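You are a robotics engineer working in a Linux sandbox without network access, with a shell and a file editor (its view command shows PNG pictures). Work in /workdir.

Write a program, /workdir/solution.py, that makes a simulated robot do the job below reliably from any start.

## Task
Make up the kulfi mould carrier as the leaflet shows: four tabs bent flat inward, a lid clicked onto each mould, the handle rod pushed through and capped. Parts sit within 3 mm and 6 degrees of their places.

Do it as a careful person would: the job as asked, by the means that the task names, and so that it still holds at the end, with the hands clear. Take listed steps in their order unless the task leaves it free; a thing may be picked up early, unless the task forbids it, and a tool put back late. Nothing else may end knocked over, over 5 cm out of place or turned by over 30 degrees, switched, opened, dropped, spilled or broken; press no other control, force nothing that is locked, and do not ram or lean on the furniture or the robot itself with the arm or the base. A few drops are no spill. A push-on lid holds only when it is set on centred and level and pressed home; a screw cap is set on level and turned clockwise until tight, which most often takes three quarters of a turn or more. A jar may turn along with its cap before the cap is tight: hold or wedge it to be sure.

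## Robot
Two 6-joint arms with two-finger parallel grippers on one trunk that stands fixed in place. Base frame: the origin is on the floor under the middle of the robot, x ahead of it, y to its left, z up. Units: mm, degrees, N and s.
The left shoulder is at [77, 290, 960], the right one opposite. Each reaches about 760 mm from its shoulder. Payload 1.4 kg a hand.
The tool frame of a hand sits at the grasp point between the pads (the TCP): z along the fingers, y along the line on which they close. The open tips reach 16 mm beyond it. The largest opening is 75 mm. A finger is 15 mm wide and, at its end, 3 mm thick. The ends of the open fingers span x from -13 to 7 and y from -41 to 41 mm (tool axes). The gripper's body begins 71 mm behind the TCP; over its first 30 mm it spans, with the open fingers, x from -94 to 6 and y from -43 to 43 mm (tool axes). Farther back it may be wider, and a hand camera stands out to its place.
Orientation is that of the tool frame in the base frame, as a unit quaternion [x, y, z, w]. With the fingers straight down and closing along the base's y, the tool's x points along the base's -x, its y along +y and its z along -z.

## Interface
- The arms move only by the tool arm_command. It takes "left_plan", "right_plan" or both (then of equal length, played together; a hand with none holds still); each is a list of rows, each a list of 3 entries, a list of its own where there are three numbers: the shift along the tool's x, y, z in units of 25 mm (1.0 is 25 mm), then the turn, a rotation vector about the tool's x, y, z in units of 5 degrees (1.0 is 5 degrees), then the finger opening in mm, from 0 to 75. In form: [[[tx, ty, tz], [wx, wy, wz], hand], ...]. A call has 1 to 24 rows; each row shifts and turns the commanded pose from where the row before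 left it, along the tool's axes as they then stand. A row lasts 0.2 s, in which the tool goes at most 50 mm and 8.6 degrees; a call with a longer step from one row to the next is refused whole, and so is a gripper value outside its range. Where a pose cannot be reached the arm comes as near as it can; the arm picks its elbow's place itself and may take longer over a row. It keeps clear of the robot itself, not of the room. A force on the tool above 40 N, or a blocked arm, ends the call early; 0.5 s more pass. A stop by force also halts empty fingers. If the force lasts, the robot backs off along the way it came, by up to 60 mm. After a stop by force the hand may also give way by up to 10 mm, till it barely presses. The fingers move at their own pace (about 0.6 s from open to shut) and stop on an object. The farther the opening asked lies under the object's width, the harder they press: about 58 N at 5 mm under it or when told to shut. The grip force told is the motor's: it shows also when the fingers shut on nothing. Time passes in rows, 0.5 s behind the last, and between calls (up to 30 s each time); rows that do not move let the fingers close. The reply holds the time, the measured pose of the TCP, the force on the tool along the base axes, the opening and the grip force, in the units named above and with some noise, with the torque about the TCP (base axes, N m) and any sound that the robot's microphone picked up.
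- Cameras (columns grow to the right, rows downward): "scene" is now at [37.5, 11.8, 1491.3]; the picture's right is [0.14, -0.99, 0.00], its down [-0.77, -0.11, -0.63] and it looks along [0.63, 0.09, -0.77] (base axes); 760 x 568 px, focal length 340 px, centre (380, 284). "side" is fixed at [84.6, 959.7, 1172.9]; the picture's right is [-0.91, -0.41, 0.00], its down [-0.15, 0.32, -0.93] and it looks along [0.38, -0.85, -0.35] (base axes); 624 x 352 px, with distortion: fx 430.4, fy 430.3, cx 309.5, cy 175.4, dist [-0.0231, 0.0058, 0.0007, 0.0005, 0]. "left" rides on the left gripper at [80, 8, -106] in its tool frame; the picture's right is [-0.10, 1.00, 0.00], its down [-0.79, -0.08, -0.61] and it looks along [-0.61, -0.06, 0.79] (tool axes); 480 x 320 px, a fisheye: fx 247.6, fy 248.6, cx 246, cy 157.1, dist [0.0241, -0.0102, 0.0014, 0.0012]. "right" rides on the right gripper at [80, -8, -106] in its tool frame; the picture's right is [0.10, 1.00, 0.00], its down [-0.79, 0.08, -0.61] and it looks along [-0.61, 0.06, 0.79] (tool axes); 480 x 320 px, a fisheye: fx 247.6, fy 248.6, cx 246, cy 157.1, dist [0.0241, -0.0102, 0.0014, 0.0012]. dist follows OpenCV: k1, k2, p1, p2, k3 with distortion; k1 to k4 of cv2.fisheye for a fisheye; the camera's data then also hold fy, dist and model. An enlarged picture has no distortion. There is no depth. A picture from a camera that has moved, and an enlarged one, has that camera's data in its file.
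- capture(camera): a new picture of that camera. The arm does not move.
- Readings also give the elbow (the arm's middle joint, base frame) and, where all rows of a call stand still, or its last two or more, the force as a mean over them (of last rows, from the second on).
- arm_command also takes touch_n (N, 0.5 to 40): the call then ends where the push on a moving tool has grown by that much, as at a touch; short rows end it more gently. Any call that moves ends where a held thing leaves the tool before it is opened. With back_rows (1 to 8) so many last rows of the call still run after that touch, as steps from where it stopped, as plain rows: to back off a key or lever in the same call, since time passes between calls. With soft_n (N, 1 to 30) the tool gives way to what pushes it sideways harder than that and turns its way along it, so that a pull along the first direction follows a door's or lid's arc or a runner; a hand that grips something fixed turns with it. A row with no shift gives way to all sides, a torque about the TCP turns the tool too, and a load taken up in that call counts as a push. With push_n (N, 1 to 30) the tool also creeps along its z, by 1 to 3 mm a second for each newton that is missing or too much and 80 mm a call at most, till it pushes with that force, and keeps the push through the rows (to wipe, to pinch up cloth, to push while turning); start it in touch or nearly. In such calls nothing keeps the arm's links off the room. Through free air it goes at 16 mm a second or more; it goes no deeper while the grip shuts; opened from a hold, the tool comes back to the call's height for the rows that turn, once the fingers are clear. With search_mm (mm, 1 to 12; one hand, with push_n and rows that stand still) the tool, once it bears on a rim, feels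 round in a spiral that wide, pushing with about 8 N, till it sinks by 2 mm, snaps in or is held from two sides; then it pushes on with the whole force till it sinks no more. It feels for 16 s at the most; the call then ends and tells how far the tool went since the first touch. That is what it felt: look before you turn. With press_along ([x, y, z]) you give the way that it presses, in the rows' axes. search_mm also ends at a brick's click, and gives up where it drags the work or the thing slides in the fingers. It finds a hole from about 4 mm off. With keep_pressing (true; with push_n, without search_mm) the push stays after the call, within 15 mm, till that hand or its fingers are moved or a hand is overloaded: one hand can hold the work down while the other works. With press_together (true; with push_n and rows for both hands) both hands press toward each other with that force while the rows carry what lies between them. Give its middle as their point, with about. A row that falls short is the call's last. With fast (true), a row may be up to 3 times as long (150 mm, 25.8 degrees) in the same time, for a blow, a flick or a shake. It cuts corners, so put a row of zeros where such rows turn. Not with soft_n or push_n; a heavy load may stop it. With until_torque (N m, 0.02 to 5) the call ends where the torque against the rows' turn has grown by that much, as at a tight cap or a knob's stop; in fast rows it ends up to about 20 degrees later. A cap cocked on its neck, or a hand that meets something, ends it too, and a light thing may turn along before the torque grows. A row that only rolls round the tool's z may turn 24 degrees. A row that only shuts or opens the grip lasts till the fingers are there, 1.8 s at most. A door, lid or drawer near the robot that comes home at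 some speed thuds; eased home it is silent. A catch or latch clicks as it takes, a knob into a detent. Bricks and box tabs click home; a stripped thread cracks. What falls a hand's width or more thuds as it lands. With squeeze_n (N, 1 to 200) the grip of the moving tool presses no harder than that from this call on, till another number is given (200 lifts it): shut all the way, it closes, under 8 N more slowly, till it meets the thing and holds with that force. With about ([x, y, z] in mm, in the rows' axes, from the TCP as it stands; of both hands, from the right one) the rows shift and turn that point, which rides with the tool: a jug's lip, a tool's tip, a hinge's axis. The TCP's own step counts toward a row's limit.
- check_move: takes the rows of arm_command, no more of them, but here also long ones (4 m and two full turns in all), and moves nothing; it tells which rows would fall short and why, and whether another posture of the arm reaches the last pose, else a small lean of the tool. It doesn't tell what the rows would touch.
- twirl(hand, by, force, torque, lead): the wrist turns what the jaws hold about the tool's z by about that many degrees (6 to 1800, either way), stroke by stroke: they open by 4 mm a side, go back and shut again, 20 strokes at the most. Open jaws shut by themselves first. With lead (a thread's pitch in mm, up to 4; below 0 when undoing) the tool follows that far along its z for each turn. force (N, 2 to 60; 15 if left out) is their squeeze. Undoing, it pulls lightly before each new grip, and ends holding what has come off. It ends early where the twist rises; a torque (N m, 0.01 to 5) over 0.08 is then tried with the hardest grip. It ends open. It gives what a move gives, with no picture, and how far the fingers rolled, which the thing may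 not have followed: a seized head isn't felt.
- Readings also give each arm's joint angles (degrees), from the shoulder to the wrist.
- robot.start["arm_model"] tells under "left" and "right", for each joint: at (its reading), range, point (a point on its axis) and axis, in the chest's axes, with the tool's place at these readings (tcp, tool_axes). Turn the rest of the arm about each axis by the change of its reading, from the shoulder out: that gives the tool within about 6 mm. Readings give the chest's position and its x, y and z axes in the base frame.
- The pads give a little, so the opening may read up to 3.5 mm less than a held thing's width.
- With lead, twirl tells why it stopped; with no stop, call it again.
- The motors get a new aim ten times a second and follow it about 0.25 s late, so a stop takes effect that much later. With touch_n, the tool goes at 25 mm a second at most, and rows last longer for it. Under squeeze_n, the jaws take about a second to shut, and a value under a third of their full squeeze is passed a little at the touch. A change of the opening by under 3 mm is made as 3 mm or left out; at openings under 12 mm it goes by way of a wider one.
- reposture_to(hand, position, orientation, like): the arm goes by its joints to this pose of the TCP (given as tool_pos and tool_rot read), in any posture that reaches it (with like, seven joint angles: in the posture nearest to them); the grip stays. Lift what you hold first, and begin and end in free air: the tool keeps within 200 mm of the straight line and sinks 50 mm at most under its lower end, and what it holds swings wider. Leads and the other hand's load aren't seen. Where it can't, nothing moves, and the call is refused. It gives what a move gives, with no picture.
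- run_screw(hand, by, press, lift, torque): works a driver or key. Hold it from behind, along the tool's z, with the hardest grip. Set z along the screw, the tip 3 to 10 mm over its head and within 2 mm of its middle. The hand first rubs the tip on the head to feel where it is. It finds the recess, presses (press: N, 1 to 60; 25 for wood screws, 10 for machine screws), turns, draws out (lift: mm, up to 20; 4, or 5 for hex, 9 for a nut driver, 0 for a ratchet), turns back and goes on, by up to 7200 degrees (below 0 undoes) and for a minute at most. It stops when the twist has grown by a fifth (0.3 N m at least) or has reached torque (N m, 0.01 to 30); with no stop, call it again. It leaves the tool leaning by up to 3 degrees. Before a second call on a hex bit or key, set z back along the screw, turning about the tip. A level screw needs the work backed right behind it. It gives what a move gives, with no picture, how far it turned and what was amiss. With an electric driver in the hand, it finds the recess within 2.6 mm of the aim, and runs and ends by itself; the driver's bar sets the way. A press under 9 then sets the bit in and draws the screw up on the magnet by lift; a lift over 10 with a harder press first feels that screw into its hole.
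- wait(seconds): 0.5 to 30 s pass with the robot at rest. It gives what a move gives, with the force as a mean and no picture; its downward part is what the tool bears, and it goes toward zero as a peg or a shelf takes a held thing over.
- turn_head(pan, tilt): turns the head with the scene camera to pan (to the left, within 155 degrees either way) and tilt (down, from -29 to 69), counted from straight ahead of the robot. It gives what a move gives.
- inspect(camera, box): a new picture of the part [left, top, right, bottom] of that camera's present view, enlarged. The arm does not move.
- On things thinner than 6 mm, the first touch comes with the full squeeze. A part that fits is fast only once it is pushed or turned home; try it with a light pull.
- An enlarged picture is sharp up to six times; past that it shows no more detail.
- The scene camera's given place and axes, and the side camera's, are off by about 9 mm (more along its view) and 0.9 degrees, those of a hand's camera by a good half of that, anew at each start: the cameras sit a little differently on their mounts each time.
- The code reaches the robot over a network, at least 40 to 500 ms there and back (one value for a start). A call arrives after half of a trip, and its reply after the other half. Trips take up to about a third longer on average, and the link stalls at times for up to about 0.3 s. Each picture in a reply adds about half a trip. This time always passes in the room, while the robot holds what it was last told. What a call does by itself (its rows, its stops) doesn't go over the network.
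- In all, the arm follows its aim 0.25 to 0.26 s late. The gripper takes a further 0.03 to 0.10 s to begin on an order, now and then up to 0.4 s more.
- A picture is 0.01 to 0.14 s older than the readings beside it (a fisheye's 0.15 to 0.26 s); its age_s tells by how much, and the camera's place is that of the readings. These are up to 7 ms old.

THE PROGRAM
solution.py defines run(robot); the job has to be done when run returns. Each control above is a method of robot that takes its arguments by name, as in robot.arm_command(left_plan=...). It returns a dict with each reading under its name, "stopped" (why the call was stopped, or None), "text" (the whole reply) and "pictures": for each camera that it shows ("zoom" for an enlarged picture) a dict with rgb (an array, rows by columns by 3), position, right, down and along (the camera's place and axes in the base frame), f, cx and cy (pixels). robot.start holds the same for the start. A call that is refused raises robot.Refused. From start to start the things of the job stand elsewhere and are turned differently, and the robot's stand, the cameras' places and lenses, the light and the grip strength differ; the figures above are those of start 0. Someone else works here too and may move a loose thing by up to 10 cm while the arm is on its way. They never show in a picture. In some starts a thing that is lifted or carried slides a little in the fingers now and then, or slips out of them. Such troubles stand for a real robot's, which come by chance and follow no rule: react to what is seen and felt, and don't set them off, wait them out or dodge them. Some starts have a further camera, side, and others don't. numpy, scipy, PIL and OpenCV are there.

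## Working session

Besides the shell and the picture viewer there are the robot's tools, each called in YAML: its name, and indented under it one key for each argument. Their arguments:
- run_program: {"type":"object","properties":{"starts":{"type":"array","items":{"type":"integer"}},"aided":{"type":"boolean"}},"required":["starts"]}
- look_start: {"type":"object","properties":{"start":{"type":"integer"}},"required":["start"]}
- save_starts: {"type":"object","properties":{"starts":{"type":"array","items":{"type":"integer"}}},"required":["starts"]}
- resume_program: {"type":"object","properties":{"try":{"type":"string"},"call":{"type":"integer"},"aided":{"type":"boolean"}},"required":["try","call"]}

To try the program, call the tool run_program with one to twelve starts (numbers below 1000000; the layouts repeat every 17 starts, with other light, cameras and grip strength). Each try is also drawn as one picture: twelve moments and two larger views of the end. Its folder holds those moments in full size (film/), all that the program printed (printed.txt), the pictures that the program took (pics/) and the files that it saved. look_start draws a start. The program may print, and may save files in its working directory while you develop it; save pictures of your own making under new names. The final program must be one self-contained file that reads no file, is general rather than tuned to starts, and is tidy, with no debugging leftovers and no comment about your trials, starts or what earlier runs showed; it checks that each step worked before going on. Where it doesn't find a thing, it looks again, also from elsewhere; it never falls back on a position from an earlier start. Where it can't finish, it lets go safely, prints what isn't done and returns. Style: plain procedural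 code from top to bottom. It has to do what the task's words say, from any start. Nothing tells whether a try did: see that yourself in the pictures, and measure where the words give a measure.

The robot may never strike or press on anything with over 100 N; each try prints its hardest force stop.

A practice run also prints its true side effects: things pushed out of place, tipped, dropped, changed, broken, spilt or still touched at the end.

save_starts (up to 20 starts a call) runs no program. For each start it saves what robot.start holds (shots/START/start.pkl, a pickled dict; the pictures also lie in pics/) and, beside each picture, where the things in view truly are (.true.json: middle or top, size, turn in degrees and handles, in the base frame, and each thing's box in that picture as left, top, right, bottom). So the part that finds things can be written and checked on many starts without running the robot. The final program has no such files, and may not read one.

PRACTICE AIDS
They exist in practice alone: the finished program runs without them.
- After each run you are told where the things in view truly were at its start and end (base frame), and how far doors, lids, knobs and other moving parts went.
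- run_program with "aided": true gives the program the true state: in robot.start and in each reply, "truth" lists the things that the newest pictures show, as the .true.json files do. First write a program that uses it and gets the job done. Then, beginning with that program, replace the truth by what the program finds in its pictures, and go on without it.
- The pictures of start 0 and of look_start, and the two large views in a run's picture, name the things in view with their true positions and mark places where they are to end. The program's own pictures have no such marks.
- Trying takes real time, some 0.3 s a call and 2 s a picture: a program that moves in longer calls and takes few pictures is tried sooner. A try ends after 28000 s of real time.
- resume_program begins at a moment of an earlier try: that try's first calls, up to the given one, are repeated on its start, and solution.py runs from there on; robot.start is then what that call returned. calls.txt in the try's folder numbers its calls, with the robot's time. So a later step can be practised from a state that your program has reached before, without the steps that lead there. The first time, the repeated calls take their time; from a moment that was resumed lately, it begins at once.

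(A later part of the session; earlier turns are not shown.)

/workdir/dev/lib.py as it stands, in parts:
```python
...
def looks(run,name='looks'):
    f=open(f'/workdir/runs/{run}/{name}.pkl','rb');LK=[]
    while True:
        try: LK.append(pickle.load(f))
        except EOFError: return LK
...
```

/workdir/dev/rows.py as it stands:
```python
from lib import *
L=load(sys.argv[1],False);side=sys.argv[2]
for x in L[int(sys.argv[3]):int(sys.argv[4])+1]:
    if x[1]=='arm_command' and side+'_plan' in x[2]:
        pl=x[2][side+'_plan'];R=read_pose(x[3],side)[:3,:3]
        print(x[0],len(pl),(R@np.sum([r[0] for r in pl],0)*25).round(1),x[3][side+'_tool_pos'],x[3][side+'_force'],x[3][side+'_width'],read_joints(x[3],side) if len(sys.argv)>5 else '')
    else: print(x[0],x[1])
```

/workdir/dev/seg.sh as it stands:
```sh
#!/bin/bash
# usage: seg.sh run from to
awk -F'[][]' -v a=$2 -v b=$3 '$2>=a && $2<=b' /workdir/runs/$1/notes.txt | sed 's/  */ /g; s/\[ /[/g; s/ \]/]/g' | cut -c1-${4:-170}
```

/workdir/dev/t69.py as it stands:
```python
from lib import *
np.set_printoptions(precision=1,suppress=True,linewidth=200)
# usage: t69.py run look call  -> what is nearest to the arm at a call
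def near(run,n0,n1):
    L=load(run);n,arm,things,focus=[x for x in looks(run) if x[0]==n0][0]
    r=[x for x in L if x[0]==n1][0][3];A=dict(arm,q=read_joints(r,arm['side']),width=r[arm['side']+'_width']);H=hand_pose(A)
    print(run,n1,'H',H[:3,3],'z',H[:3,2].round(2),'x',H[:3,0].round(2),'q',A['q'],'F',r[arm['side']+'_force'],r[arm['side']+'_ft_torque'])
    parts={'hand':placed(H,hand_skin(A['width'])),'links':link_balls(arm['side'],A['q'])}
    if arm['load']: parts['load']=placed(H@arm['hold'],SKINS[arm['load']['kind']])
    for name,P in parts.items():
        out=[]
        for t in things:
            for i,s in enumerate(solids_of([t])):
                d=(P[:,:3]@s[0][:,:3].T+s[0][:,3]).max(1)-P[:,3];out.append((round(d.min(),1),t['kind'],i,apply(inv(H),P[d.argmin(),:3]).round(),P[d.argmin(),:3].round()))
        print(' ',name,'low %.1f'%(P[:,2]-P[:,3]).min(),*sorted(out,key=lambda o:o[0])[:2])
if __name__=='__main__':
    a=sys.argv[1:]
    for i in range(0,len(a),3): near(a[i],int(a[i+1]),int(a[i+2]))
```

```bash
cd /workdir/dev; python t69.py 036_start85 95 97 036_start85 95 103 036_start85 95 105 | cut -c1-260 | sed 's/np.float64//g; s/array//g'; ./seg.sh 036_start85 90 125 | grep -v "seat\|CHECK"; python - <<'E'
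from lib import *
np.set_printoptions(precision=1,suppress=True,linewidth=200)
run='036_start85'
for n,arm,things,focus in looks(run):
    if n in (64,80,95) or 106<n<125: print(n,[t['pose'][:3,3] for t in focus],[t['pose'][:3,3] for t in things if t['kind']=='lid' and abs(t['pose'][1,3])<60],arm['errors'][:12])
E
python rows.py 036_start85 right 64 72; echo; ./seg.sh 036_start100 428 446 | grep -v "seat\|CHECK"; python rows.py 036_start100 right 436 443
```

```text
036_start85 97 H [464.6   5.1 781.4] z [ 0.3  0.4 -0.9] x [-0.6 -0.6 -0.5] q [36.1 44.1 92.  13.5 83.9 -8.5] F [0.4, 0.1, 1.0] [0.0, 0.03, 0.01]
  hand low 764.5 ((6.5), 'lid', 0, ([  2., -30.,  12.]), ([490., -12., 770.])) ((10.4), 'pan', 0, ([-31.,  30., -14.]), ([456.,  40., 809.]))
  links low 911.8 ((79.8), 'pan', 5, ([ -40.,    2., -173.]), ([427., -32., 951.])) ((101.5), 'pan', 4, ([ -74.,   -4., -173.]), ([451., -15., 969.]))
036_start85 103 H [466.6   4.  778. ] z [ 0.3  0.4 -0.8] x [-0.6 -0.6 -0.5] q [35.7 44.1 93.4 11.  83.4 -8.5] F [3.6, 2.4, 0.7] [0.02, 0.07, -0.06]
  hand low 761.2 ((4.7), 'lid', 0, ([-1., 30.,  5.]), ([447.,  27., 774.])) ((9.7), 'pan', 0, ([-43.,  30., -25.]), ([460.,  41., 822.]))
  links low 907.4 ((75.4), 'pan', 5, ([ -40.,    3., -173.]), ([427., -36., 946.])) ((97.4), 'pan', 0, ([ -40.,    3., -173.]), ([427., -36., 946.]))
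036_start85 105 H [461.3  -1.8 775.2] z [ 0.3  0.4 -0.9] x [-0.6 -0.7 -0.5] q [35.7 44.4 92.6 14.  83.9 -8.7] F [-0.9, -0.8, 1.3] [-0.02, -0.04, -0.06]
  hand low 758.3 ((-5.9), 'lid', 0, ([-7., -2., 14.]), ([472.,   6., 766.])) ((21.2), 'pan', 5, ([-66.,  10., -49.]), ([477.,  30., 850.]))
  links low 906.6 ((74.6), 'pan', 5, ([ -39.,    3., -173.]), ([427., -36., 946.])) ((95.6), 'pan', 4, ([ -74.,   -4., -173.]), ([452., -19., 963.]))
[90] surveyed {} []
[91] TAKE right lid [471. 8. 760.] tilt 30 merit 4.9 [465. -380. 760.]
[95] look r 0.83/393 [0.75 -0.69 -0.36 -0.22 -0.09 -0.02] | lid 0.96/54 [-3.26 0.69 0. 0. -0. -0.]
[106] TROUBLE the fingers missed the lid ['wrapped', 'place_pan', 'clear_away', 'take', 'take']
[113] surveyed {} []
[114] TAKE right lid [407. 13. 760.] tilt 20 merit 5.8 [465. -380. 760.]
[117] look r 0.92/313 [0.46 -0.58 -0.5 -0.19 -0.12 -0.01] | lid 0.94/54 [0.06 0.45 0. 0. -0. -0.]
64 [array([470.8,   4.9, 760. ])] [array([470.8,   4.9, 760. ])] [ 8.   4.2  0.9 -0.4 -0.6  0.3  0.1  0.3  0.5 -0.  -0.4 -1.2]
80 [] [] [ 8.4  4.1  1.  -0.5 -0.7  0.3  0.1  0.4  0.5  0.  -0.5 -1.2]
95 [array([467.8,   8.3, 760. ])] [array([467.8,   8.3, 760. ])] [ 8.5  4.1  0.9 -0.5 -0.7  0.3  0.1  0.4  0.4  0.  -0.5 -1.2]
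117 [array([407. ,  13.2, 760. ])] [array([407. ,  13.2, 760. ])] [ 8.6  4.   0.9 -0.5 -0.7  0.2  0.1  0.4  0.4  0.  -0.5 -1.2]
64 capture
65 4 [ -2.7   4.2 -22.8] [463.8, 1.4, 805.9] [-2.2, -2.3, -0.4] 60.5 
66 5 [ -0.2  -0.4 -23.4] [462.0, 1.6, 780.7] [1.2, 0.9, -0.5] 60.5 
67 2 [ 1.9 -1.3  1.4] [464.0, 1.1, 782.0] [-6.1, -4.8, 0.7] 60.5 
68 2 [ 0.8 -1.8  0.1] [465.4, -0.3, 781.9] [-0.3, 1.4, 0.7] 60.5 
69 2 [0. 0. 0.] [464.9, -0.5, 780.7] [-1.3, -0.7, 1.0] 44.3 
70 5 [ 0.5 -0.6 39.7] [464.1, -2.1, 815.6] [0.7, 0.7, -1.4] 44.3 
71 24 [-301.9 -254.4   75.4] [421.8, -403.1, 897.9] [0.8, -0.2, 1.9] 43.7 
72 3 [ 12.8  -3.7 -81.1] [438.3, -407.4, 819.2] [-3.0, 0.2, 0.6] 43.7 

[429] bear in [0.36 -0.63 0.15]
[430] pulse 1
[431] TEXT heard: snap
[431] lid pressed True [-0.88 -0.14 -1.29 -0.31 0.58 0.12]
[434] TAKE right lid [427. -319. 760.] tilt 20 merit 5.7 [361. 126. 839.]
[437] look r 0.92/277 [-0.22 0.09 0.19 0.02 -0. 0.04] | lid 0.85/54 [-0.44 -0.95 0. 0. -0. 0.]
[443] TROUBLE something is in the way of the right hand ['wrapped', 'press_lids', 'press_lid', 'take', 'take', 'arrive']
436 22 [ -12.5 -460.4  -57.8] [444.6, -318.2, 831.8] [0.8, -1.0, 1.1] 60.2 
437 capture
438 4 [ -4.2  -1.3 -25.9] [438.9, -318.9, 805.5] [-0.9, 0.4, 0.1] 60.2 
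439 2 [ 1.4 -0.6  0.6] [438.8, -319.0, 804.3] [-0.5, 0.9, -0.7] 60.2 
440 2 [ 1.5 -0.5  1.5] [440.6, -319.3, 805.6] [-1.1, -0.4, 0.6] 60.2 
441 5 [  0.1   0.  -21.5] [442.1, -319.9, 798.3] [-5.4, 1.0, 10.6] 59.5 
442 3 [ -1.2   0.4 -10.7] [442.7, -319.5, 796.8] [-9.9, 0.2, 16.7] 59.5 
443 5 [ 1.7 -0.5 32.1] [439.2, -319.4, 802.1] [-0.3, 0.4, -1.2] 60.2 
```

```bash
cd /workdir/dev; python t69.py 036_start100 437 441 | cut -c1-200 | sed 's/np.float64//g; s/array//g' | head -2; python - <<'E'
from lib import *
n,arm,things,focus=[x for x in looks('036_start100') if x[0]==437][0];print([t['pose'][:3,3] for t in things if t['kind']=='beam'])
E
grep -E "twist|poke|tab seen|pressed \[" ../runs/036_start91/notes.txt | sed 's/  */ /g' | cut -c1-140; ./seg.sh 036_start91 248 262;  ./seg.sh 036_start89 478 500 | grep -v "seat\|CHECK";  ./seg.sh 036_start97 503 515; python rows.py 036_start97 right 507 513
```

```text
036_start100 441 H [ 425.  -323.8  792.6] z [ 0.3  0.2 -0.9] x [-0.8 -0.6 -0.3] q [ -3.3  26.  117.   17.2  79.3 -42. ] F [-5.4, 1.0, 10.6] [-0.13, -1.09, -0.09]
  hand low 775.4 ((4.8), 'lid', 0, ([ 2., 30., 16.]), ([ 411., -298.,  777.])) ((12.6), 'beam', 0, ([-60., -39., -44.]), ([ 481., -332.,  855.]))
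[array([ 495.76, -348.81,  760.  ])]
[96] twist left 6.0 0 50 [ 0. 0.57 -0.82]
[102] twisted [-0.04 1.98 1.12 0.24 -0.23 0.2 ] [-0.6 2.7 4.1]
[105] poke left 7.1 [-0. -0. -1.] [ 0. 1. -0.]
[114] pressed [-0.59 -2.31 -0.72 -0.84 0.26 -0.04] [-0.6 -0.1 0.6] False
[115] twist left 8.8 0 50 [ 0. 0.09 -1. ]
[124] twisted [-0.69 2.94 1.69 -0.07 0.67 -0.07] [-2.3 2.1 1.4]
[127] poke left 8.8 [ 0. -0. -1.] [-0.97 0.26 -0. ]
[136] pressed [ 0.32 -2.65 -0.65 -0.59 -0.41 0.16] [1.8 0. 2.4] False
[137] twist left 6.7 0 50 [ 0. -0.64 -0.77]
[147] twisted [-2.2 -2.29 1.69 -0.02 -0.58 -0.57] [0.6 1.3 7.9]
[150] poke right 7.1 [-0. 0. -1.] [ 0.71 -0.71 -0. ]
[161] pressed [-0.51 1.24 -0.19 0.58 0.04 -0.15] [-0.3 -0.8 -0.2] False
[162] twist left 8.2 0 50 [ 0. -0. -1.]
[174] twisted [-0.7 0.01 0.97 0.9 -0.04 -0.03] [ 0.1 -0.4 2.2]
[177] poke left 8.4 [ 0. -0. -1.] [-0.97 0.26 -0. ]
[186] pressed [ 0.27 -6.08 -2.89 -1.33 0.35 0.01] [-2.8 1.1 0.2] False
[190] tab seen [ 0.04 -0.01 0. 0.01 0.07 0.13 0.38]
[190] tab seen [ 0.03 0. 0. -0. 0.04 0.1 0.35]
[190] tab seen [-0. 0. 0. 0.01 0.03 0.05 0.2 ]
[190] tab seen [0.05 0.3 0.6 0.58 0.33 0.23 0.16]
[190] poke left 8.2 [ 0. 0. -1.] [-1. 0. -0.]
[197] pressed [ 1.21 -8.36 -2.18 -2.29 -0.08 -0.14] [ 1.2 -1.8 1.1] False
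[200] tab seen [0.06 0.31 0.63 0.59 0.33 0.23 0.15]
[200] poke left 8.3 [ 0. 0. -1.] [-1. 0. -0.]
[207] pressed [-0.3 -7.08 -0.9 -1.1 -0.07 0.46] [-3.3 -0.9 0.9] False
[210] tab seen [0.05 0.28 0.61 0.61 0.33 0.24 0.17]
[210] poke left 8.3 [ 0. 0. -1.] [-1. 0. -0.]
[218] pressed [ 1.63 -8.68 -1.49 -1.72 -0.28 0.49] [-0.2 -0.5 1.1] False
[221] tab seen [0.07 0.32 0.65 0.6 0.33 0.23 0.15]
[250] TAKE right mould [645. -256. 760.] tilt 40 merit 4.9 [363. 245. 763.]
[254] look r 1.00/203 [-0.94 0.45 -0.09 0.39 0.01 0.02] | mould 1.00/40 [0.76 0.17 0. -0. -0. 0.]
[261] load mould 1.00 [-1.98 0.47 -0.04 0.2 -2.92 0.08]
[261] look r 0.80/56 [-0.71 -11.11 -1.99 -0.29 -0.01 0.07] | plate 0.61/57 [-4.74 -5.71 0.02 0. 0. -0.08]
[261] TROUBLE a pose is out of the right arm's reach ['wrapped', 'set_moulds', 'set_mould', 'enter', 'arrive', 'glide', 'motors_for']
[478] rod 5.9 [-0. 0. -1.] [-0.28 0. -0.96]
[478] TAKE left rod [408. 431. 780.] tilt 0 merit 5.9 [393. 168. 895.]
[481] look l 0.94/53 [0.45 -1.06 0.75 -0.13 -0.18 0.03] | rod 0.79/68 [-0.58 1.3 -0. 0.01 -0. -0.3]
[487] TROUBLE a pose is out of the left arm's reach ['wrapped', 'push_rod', 'travel']
[490] load rod 0.89 [0.05 -0.04 -1.03 -0.33 0.76 0.03]
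[490] look l 0.98/56 [0.66 -1.63 0.56 -0.15 -0.17 -0.01]
[493] set down [0.37 0.11 -0.61 0.18 -0.2 -0.08]
[511] TEXT stopped in row 1 (right hand): the force on the tool passed its limit at 40 N (the readings are from after the stop); the commanded pose is now the measured on
[514] load lid 0.83 [1.2 0.08 1.38 -0.08 -1.09 -0.]
[514] look r 0.89/126 [0.88 -0.95 -0.25 -0.21 -0.14 -0.15] | plate 0.83/115 [-0.55 -0.09 0.09 0.03 -0. -0.02]
507 2 [-1.3 -0.5 -1.4] [433.9, -406.1, 783.2] [-3.5, -0.8, 7.1] 59.5 
508 2 [-0.8  2.2 -1. ] [433.8, -405.0, 783.3] [-3.4, -0.6, 6.5] 59.5 
509 2 [-0.8  1.  -1.1] [432.5, -404.9, 784.1] [-7.8, -1.4, 8.1] 59.4 
510 2 [ 0.   0.8 -1.7] [432.5, -404.9, 783.9] [-7.8, 0.3, 9.4] 59.4 
511 2 [0. 0. 0.] [433.7, -402.6, 783.6] [1.1, -0.4, 0.1] 44.7 
512 6 [ 0.8  0.2 40.4] [432.0, -403.1, 819.8] [2.5, -0.6, -0.4] 44.7 
513 23 [-353.7  343.2   78. ] [362.3, 98.6, 901.1] [-2.5, -1.1, 0.5] 44.7 
```

```bash
cd /workdir/dev; ls; wc -l base.py shape.py see.py survey.py arm.py plan.py steps.py job.py main.py; cat build.sh
```

```text
a.png
arm.py
armerr.pkl
b.png
ba.py
base.py
base_old.py
brief.sh
build.sh
c.png
d1.txt
d2.txt
devrun.py
dims.pkl
dry.py
e_k.py
e_settle.py
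edit.py
exp.py
exp2.py
exp3.py
exp4.py
exp5.py
exp6.py
exp7.py
fail10.pkl
fail13.pkl
fail14.pkl
fail15.pkl
fail16.pkl
fail2.pkl
fail4.pkl
fail6.pkl
fit0.py
job.py
kin0.py
last.py
layouts.py
lib.py
load.py
logw.py
main.py
mont.py
old
ov.py
plan.py
replay.py
rows.py
see.py
seg.sh
shape.py
steps.py
steps_log.py
survey.py
t1.py
t10.py
t11.py
t12.py
t13.py
t14.py
t15.py
t16.py
t17.py
t18.py
t19.py
t2.py
t20.py
t21.py
t22.py
t23.py
t24.py
t25.py
t26.py
t27.py
t28.py
t29.py
t3.py
t30.py
t31.py
t32.py
t33.py
t34.py
t35.py
t36.py
t37.py
t38.py
t39.py
t4.py
t40.py
t41.py
t42.py
t43.py
t44.py
t45.py
t46.py
t47.py
t48.py
t49.py
t5.py
t50.py
t51.py
t52.py
t53.py
t54.py
t55.py
t56.py
t57.py
t58.py
t59.py
t6.py
t60.py
t61.py
t62.py
t63.py
t64.py
t65.py
t66.py
t67.py
t68.py
t69.py
t7.py
t70.py
t8.py
t9.py
t9b.py
texts.py
truecam.pkl
v1.py
world.pkl
   142 base.py
   172 shape.py
   191 see.py
   110 survey.py
   184 arm.py
   391 plan.py
   344 steps.py
   814 job.py
   136 main.py
  2484 total
#!/bin/bash
cd /workdir/dev
cat base.py shape.py see.py survey.py arm.py plan.py steps.py job.py main.py logw.py devrun.py ${1:-exp.py} > ../solution.py
python -c "import ast;ast.parse(open('/workdir/solution.py').read())"
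```

```bash
cd /workdir/dev; cat base.py shape.py
```

```text
import numpy as np
import cv2
from scipy.sparse.csgraph import dijkstra
from scipy.spatial import ConvexHull
from scipy.spatial.transform import Rotation

SIDES = {"left": 1.0, "right": -1.0}
UP = np.array([0.0, 0.0, 1.0])


def unit(v):
    v = np.asarray(v, float)
    return v / np.maximum(np.linalg.norm(v, axis=-1, keepdims=True), 1e-12)


def turn(v):
    return cv2.Rodrigues(np.radians(np.array(v, float)))[0]


def turn_vector(R):
    return np.degrees(Rotation.from_matrix(R).as_rotvec())


def frame(R=None, p=(0, 0, 0)):
    T = np.eye(4)
    if R is not None:
        T[:3, :3] = R
    T[:3, 3] = p
    return T


def inv(T):
    return frame(T[:3, :3].T, -T[:3, :3].T @ T[:3, 3])


def apply(T, P):
    return np.asarray(P, float) @ T[:3, :3].T + T[:3, 3]


def moved(T, x):
    """T shifted by x[:3] and turned about its own origin by x[3:], both along the outer axes."""
    return frame(turn(x[3:6]) @ T[:3, :3], T[:3, 3] + x[:3])


def difference(A, B):
    return np.r_[A[:3, 3] - B[:3, 3], turn_vector(A[:3, :3] @ B[:3, :3].T)]


def shifted(T, d):
    return frame(T[:3, :3], T[:3, 3] + np.asarray(d, float))


def blend(A, B, t):
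    return frame(A[:3, :3] @ turn(t * turn_vector(A[:3, :3].T @ B[:3, :3])), A[:3, 3] + t * (B[:3, 3] - A[:3, 3]))


def swung(T, point, v):
    """T turned about point by the rotation vector v."""
    return frame(turn(v), np.array(point) - turn(v) @ point) @ T


def gap(A, B):
    return np.linalg.norm(A[:3, 3] - B[:3, 3]), np.linalg.norm(turn_vector(A[:3, :3].T @ B[:3, :3]))


def hand_axes(azimuth, tilt, roll=0.0):
    return turn([0, 0, azimuth]) @ turn([0, 180 - tilt, 0]) @ turn([0, 0, roll])


LOW = np.array([-148.0, -88, 2, -88, 2, -118])
HIGH = np.array([173.0, 118, 175, 88, 178, 118])


def link_frames(side, q):
    s = SIDES[side]
    steps = [((60, 300 * s, 960), (0, 0, -s * q[0])), ((20, 0, 0), (0, q[1], 0)), ((0, 0, 264), (0, q[2], 0)),
             ((-60, 0, 245), (0, q[3], 0)), ((0, 0, 74), (-s * (q[4] - 90), 0, 0)), ((0, 0, 0), (0, 0, -s * q[5])),
             ((44, 0, 166.3), (0, 0, 0))]
    T, out = np.eye(4), []
    for p, v in steps:
        T = T @ frame(turn(v), p)
        out.append(T)
    return out


def joints_for(side, T):
    s = SIDES[side]
    w = apply(T, [-44, 0, -166.3]) - [60, 300 * s, 960]
    a = np.arctan2(w[1], w[0])
    R = turn([0, 0, -np.degrees(a)]) @ T[:3, :3]
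    pitch = np.arctan2(R[0, 2], R[2, 2]) % (2 * np.pi)
    lean = -np.arcsin(np.clip(R[1, 2], -1, 1))
    rest = turn([-np.degrees(lean), 0, 0]) @ turn([0, -np.degrees(pitch), 0]) @ R
    r, h = np.hypot(w[0], w[1]) - 20 - 74 * np.sin(pitch), w[2] - 74 * np.cos(pitch)
    fore, kink = np.hypot(60, 245), np.arctan2(60, 245)
    c = (r * r + h * h - 264 ** 2 - fore ** 2) / (2 * 264 * fore)
    if abs(c) > 1:
        return None
    bend = np.arccos(c)
    shoulder = np.arctan2(r, h) - np.arctan2(fore * np.sin(bend), 264 + fore * c)
    q = np.degrees([-s * a, shoulder, bend + kink, pitch - shoulder - bend - kink, np.pi / 2 - s * lean,
                    -s * np.arctan2(rest[1, 0], rest[0, 0])])
    return (q + 180) % 360 - 180


def read_pose(r, side):
    return frame(Rotation.from_quat(r[side + "_tool_rot"]).as_matrix(), r[side + "_tool_pos"])


def read_joints(r, side):
    return np.delete(np.array(r[side + "_joint angles"], float), 2)


def camera_pose(pic):
    U, _, V = np.linalg.svd(np.array([pic["right"], pic["down"], pic["along"]], float).T)
    return frame(U @ V, pic["position"])


def to_pixels(pic, C):
    C = np.asarray(C, float)
    if pic.get("model") == "fisheye":
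        rho = np.maximum(np.hypot(C[..., 0], C[..., 1]), 1e-9)
        th = np.arctan2(rho, C[..., 2])
        k = pic["dist"]
        t2 = th * th
        m = th * (1 + t2 * (k[0] + t2 * (k[1] + t2 * (k[2] + t2 * k[3])))) / rho
    else:
        m = 1 / np.maximum(C[..., 2], 1e-3)
    return np.stack([pic["cx"] + pic["f"] * m * C[..., 0], pic["cy"] + pic.get("fy", pic["f"]) * m * C[..., 1]], -1)


def to_rays(pic, uv):
    uv = np.asarray(uv, float)
    x, y = (uv[..., 0] - pic["cx"]) / pic["f"], (uv[..., 1] - pic["cy"]) / pic.get("fy", pic["f"])
    if pic.get("model") != "fisheye":
        return unit(np.stack([x, y, np.ones_like(x)], -1))
    d = np.maximum(np.hypot(x, y), 1e-9)
    th, k = d.copy(), pic["dist"]
    for _ in range(6):
        t2 = th * th
        th = d / (1 + t2 * (k[0] + t2 * (k[1] + t2 * (k[2] + t2 * k[3]))))
    return np.stack([np.sin(th) * x / d, np.sin(th) * y / d, np.cos(th)], -1)


# ---------------------------------------------------------------- the parts: outlines to look for, solids to avoid

TABLE = 760.0
HOLES = [(x, y) for x in (-58.0, 0.0, 58.0) for y in (-33.0, 33.0)]
TABS = [(x, y) for x in (-100.0, 100.0) for y in (-42.0, 42.0)]
EAR, EYE, WALL, DECK, TAB_TOP = 110.7, 83.7, 50.0, 51.3, 72.0
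MOULD_HEIGHT, LID_HEIGHT, CAP_HEIGHT, SHAFT = 87.0, 12.0, 16.0, 238.0
PLAIN, GOLD, RED, DARK = np.array([[0, 0, 0], [0.4, 0.4, -0.8], [0.8, -0.6, -0.2], [-0.33, -0.33, -0.33]])
PROFILES = {"lid": [(22.8, 0), (22.1, 10.5), (20.5, 12)], "cap": [(9.8, 0), (9.8, 14.3), (8.2, 16)],
            "mould": [(12, 0), (19.8, 75), (19, 87)], "head": [(8.2, -16), (9.8, -14.3), (9.8, 0)],
            "shaft": [(4, 0), (4, 236.4), (2.5, 238)], "bottle": [(46, 3), (43, 100), (10, 198)]}


def line(a, b, count, tone=PLAIN):
    a, b = np.array(a, float), np.array(b, float)
    t = (np.arange(count) + 0.8) / (count + 0.6)
    return np.hstack([a + np.outer(t, b - a), np.tile(np.r_[unit(b - a), tone], (count, 1))])


def ring(centre, radius, count, tone=PLAIN, u=(1, 0, 0), v=(0, 1, 0)):
    a = np.arange(count) * 2 * np.pi / count
    out, along = np.outer(np.cos(a), u) + np.outer(np.sin(a), v), np.outer(-np.sin(a), u) + np.outer(np.cos(a), v)
    return np.hstack([np.array(centre) + radius * out, along, np.tile(tone, (count, 1))])


def silhouette(profile, eye, count, tone):
    """Outline of a convex turned part as seen from eye."""
    P = np.array(profile, float)
    normals = np.vstack([[0, -1], unit(np.diff(P, axis=0)[:, ::-1] * [1, -1]), [0, 1]])
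    parts = []
    for (r, z), below, above in zip(P, normals, normals[1:]):
        M = ring((0, 0, z), r, count, tone)
        view = np.c_[M[:, :2] @ eye[:2] / r - r, np.full(count, eye[2] - z)]
        parts.append(M[(view @ below) * (view @ above) < 0])
    for a, b, n in zip(P, P[1:], normals[1:]):
        c = (a[0] - n[1] * (eye[2] - a[1]) / n[0]) / max(np.hypot(eye[0], eye[1]), 1e-6)
        if abs(c) < 1 and b[1] - a[1] > 5:
            for angle in np.arctan2(eye[1], eye[0]) + np.arccos(c) * np.array([-1, 1]):
                w = np.array([np.cos(angle), np.sin(angle)])
                parts.append(line([*a[0] * w, a[1]], [*b[0] * w, b[1]], int(2 + (b[1] - a[1]) / 7), tone))
    return np.vstack(parts)


def plate_outline():
    M = [ring((x, y, 0), 18.5, 20) for x, y in HOLES]
    for x, y in TABS:
        for e in (-1, 1):
            M += [line((x + 1.9 * e, y - 7, 0), (x + 1.9 * e, y + 7, 0), 3), line((x - 1, y + 8.3 * e, 0), (x + 1, y + 8.3 * e, 0), 1)]
    for s in (-1, 1):
        x = s * EAR
        M += [line((-111, 62.5 * s, 0), (111, 62.5 * s, 0), 26), line((x, -9, 95), (x, 9, 95), 4),
              ring((x, 0, EYE), 5.2, 12, PLAIN, (0, 1, 0), (0, 0, 1))]
        for t in (-1, 1):
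            M += [line((111 * s, 15 * t, 0), (111 * s, 62.5 * t, 0), 7), line((x, 12.5 * t, 0), (x, 12.5 * t, 92), 12)]
    return np.vstack(M)


def pan_outline():
    M = []
    for s in (-1, 1):
        x = 100 * s
        M += [line((-100, 60 * s, 15), (100, 60 * s, 15), 26), line((-100, 60.5 * s, 0.3), (100, 60.5 * s, 0.3), 12),
              line((x, -60, 0.3), (x, 60, 0.3), 8), line((x, -34, WALL), (x, 34, WALL), 10)]
        for t in (-1, 1):
            M += [line((x, 50 * t, WALL), (x, 60 * t, WALL), 2), line((x, 60 * t, 15), (x, 60 * t, WALL), 5)]
    return np.vstack(M)


def tab_outline():
    M = [line((0, -3, 22), (0, 3, 22), 2)]
    for e in (-1, 1):
        M += [line((0, 7 * e, 3), (0, 7 * e, 18), 4), line((0, 7 * e, 18), (0, 3 * e, 22), 1)]
    return np.vstack(M)


def block_outline():
    M = [ring((x, y, 28), 15.8, 16, DARK) for x in (-62, 0, 62) for y in (-32, 32)]
    for s in (-1, 1):
        M += [line((-95, 62.5 * s, 28), (95, 62.5 * s, 28), 20), line((95 * s, -62.5, 28), (95 * s, 62.5, 28), 14)]
    return np.vstack(M)


def polyline(corners, count, tone=PLAIN):
    return np.vstack([line(a, b, count, tone) for a, b in zip(corners, corners[1:])])


def carried(T, M):
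    return np.hstack([apply(T, M[:, :3]), M[:, 3:6] @ T[:3, :3].T, M[:, 6:]])


OUTLINES = {"plate": plate_outline(), "block": block_outline(), "tab": tab_outline(),
            "stand": np.vstack([polyline([(x + a, b, 16) for a, b in ((-7, -55), (7, -55), (7, 55), (-7, 55), (-7, -55))], 7) for x in (-29, 29)]),
            "leaflet": polyline([(0, -210, 1), (0, 210, 1), (150, 210, 260), (150, -210, 260), (0, -210, 1)], 16),
            "beam": polyline([(90, -100, 80), (0, -100, 80), (0, -100, 0), (0, 100, 0), (150, 100, 0), (300, 100, 0)], 12, DARK)}
OUTLINES["pan"] = np.vstack([pan_outline()] + [carried(frame(None, (x, y, WALL)), tab_outline()) for x, y in TABS])


MOUTH = ring((0, 0, MOULD_HEIGHT), 18.0, 40, DARK)


def lying(thing):
    return abs(thing["pose"][2, 2]) < 0.7


def outline(thing, eye):
    """Edge samples (point, tangent, colour inside) of a part in its own frame, as seen from eye."""
    kind, eye = thing["kind"], apply(inv(thing["pose"]), eye)
    if "outline" in thing:
        return thing["outline"]
    if kind == "rod":
        return np.vstack([silhouette(PROFILES["head"], eye, 32, RED), silhouette(PROFILES["shaft"], eye, 12, PLAIN)])
    if kind == "mould" and not lying(thing):
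        return MOUTH
    if kind in PROFILES:
        return silhouette(PROFILES[kind], eye, 48 if kind == "lid" else 32, {"lid": GOLD, "cap": RED}.get(kind, PLAIN))
    return OUTLINES.get(kind, np.zeros((0, 9)))


def convex(corners):
    corners = np.array(corners, float)
    centre = (corners.min(0) + corners.max(0)) / 2
    return {"faces": np.unique(ConvexHull(corners).equations.round(5), axis=0), "centre": centre,
            "radius": np.linalg.norm(corners - centre, axis=1).max(), "corners": corners}


def box(xs, ys, zs):
    return convex([(x, y, z) for x in xs for y in ys for z in zs])


def drum(profile):
    return convex(np.vstack([ring((0, 0, z), r, 12)[:, :3] for r, z in profile]))


SOLIDS = {"lid": [drum([(23, 0), (23, 12)])], "cap": [drum([(10, 0), (10, 16)])], "mould": [drum([(13, 0), (20, 75), (20, 87)])],
          "rod": [drum([(10, -16), (10, 0)]), drum([(4, 0), (4, SHAFT)])],
          "plate": [box((-111, 111), (-62.5, 62.5), (-1, 0))] + [box((x - 0.5, x + 0.5), (-12.5, 12.5), (0, 95)) for x in (-EAR, EAR)],
          "pan": [box((x - 0.5, x + 0.5), (-60, 60), (0, WALL)) for x in (-100, 100)]
          + [box((-100, 100), (y - 0.5, y + 0.5), (0, 15)) for y in (-60, 60)]
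          + [box((x - 0.5, x + 0.5), (y - 7, y + 7), (WALL, TAB_TOP)) for x, y in TABS],
          "tab": [box((-0.5, 0.5), (-7, 7), (0, 22))],
          "cover": [box((-105, 105), (-60, 60), (0, 16))],
          "stand": [box((x - 7, x + 7), (-55, 55), (0, 16)) for x in (-29, 29)] + [box((-29, 29), (-15, 15), (0, 9))],
          "cradle": [box((x - 13, x + 13), (-24, 24), (0, 27)) for x in (46, 176)] + [box((46, 176), (-14, 14), (0, 9))],
          "bottle": [drum([(48, 0), (60, 230), (60, 300)])],
          "block": [box((-95, 95), (-62.5, 62.5), (0, 28))],
          "leaflet": [convex([(x, y, z) for x, z in ((0, 0), (150, 260), (170, 0)) for y in (-210, 210)])],
          "beam": [box((0, 700), (-100, 100), (0, 84)),
                   convex([(x, y, z) for x in (62, 510) for y, z in ((-100, 84), (102, 84), (102, 100), (70, 380), (35, 380))])]}


FINGER_Z = (16, 8, -2, -14, -30, -48, -71)
FINGER_BACK = (-5.3, -10.9, -20.3, -31.3, -45.1, -64, -90)
FINGER_THICK = (2.85, 4.1, 6.1, 7.7, 15, 22.5, 25)
HAND_BODY = [box((-94, 6), (-45, 45), (-100, -71)), box((-75, -13), (-31, 31), (-200, -100)),
             box((-98, 75), (-14, 14), (-128, -110)), box((72, 102), (-23, 23), (-134, -100))]


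def finger_solids(width):
    pieces = []
    for s in (-1, 1):
        cuts = [[(6, s * width / 2, z), (6, s * (width / 2 + t), z), (x, s * width / 2, z), (x, s * (width / 2 + 0.4 * t + 1), z)]
                for z, x, t in zip(FINGER_Z, FINGER_BACK, FINGER_THICK)]
        pieces += [convex(sum(cuts[:4], [])), convex(sum(cuts[3:], []))]
    return pieces


def finger_outline(s, width):
    back = [(x, s * (width / 2 + y), z) for x, y, z in zip(FINGER_BACK, (0.2, 0, 0.2, 1, 1.9), FINGER_Z)]
    outer = [(6, s * (width / 2 + t), z) for t, z in zip(FINGER_THICK[:6], FINGER_Z)]
    return np.vstack([polyline(back, 6, DARK), polyline(outer, 6, DARK), line(back[0], (6, back[0][1], 16), 4, DARK)])
```

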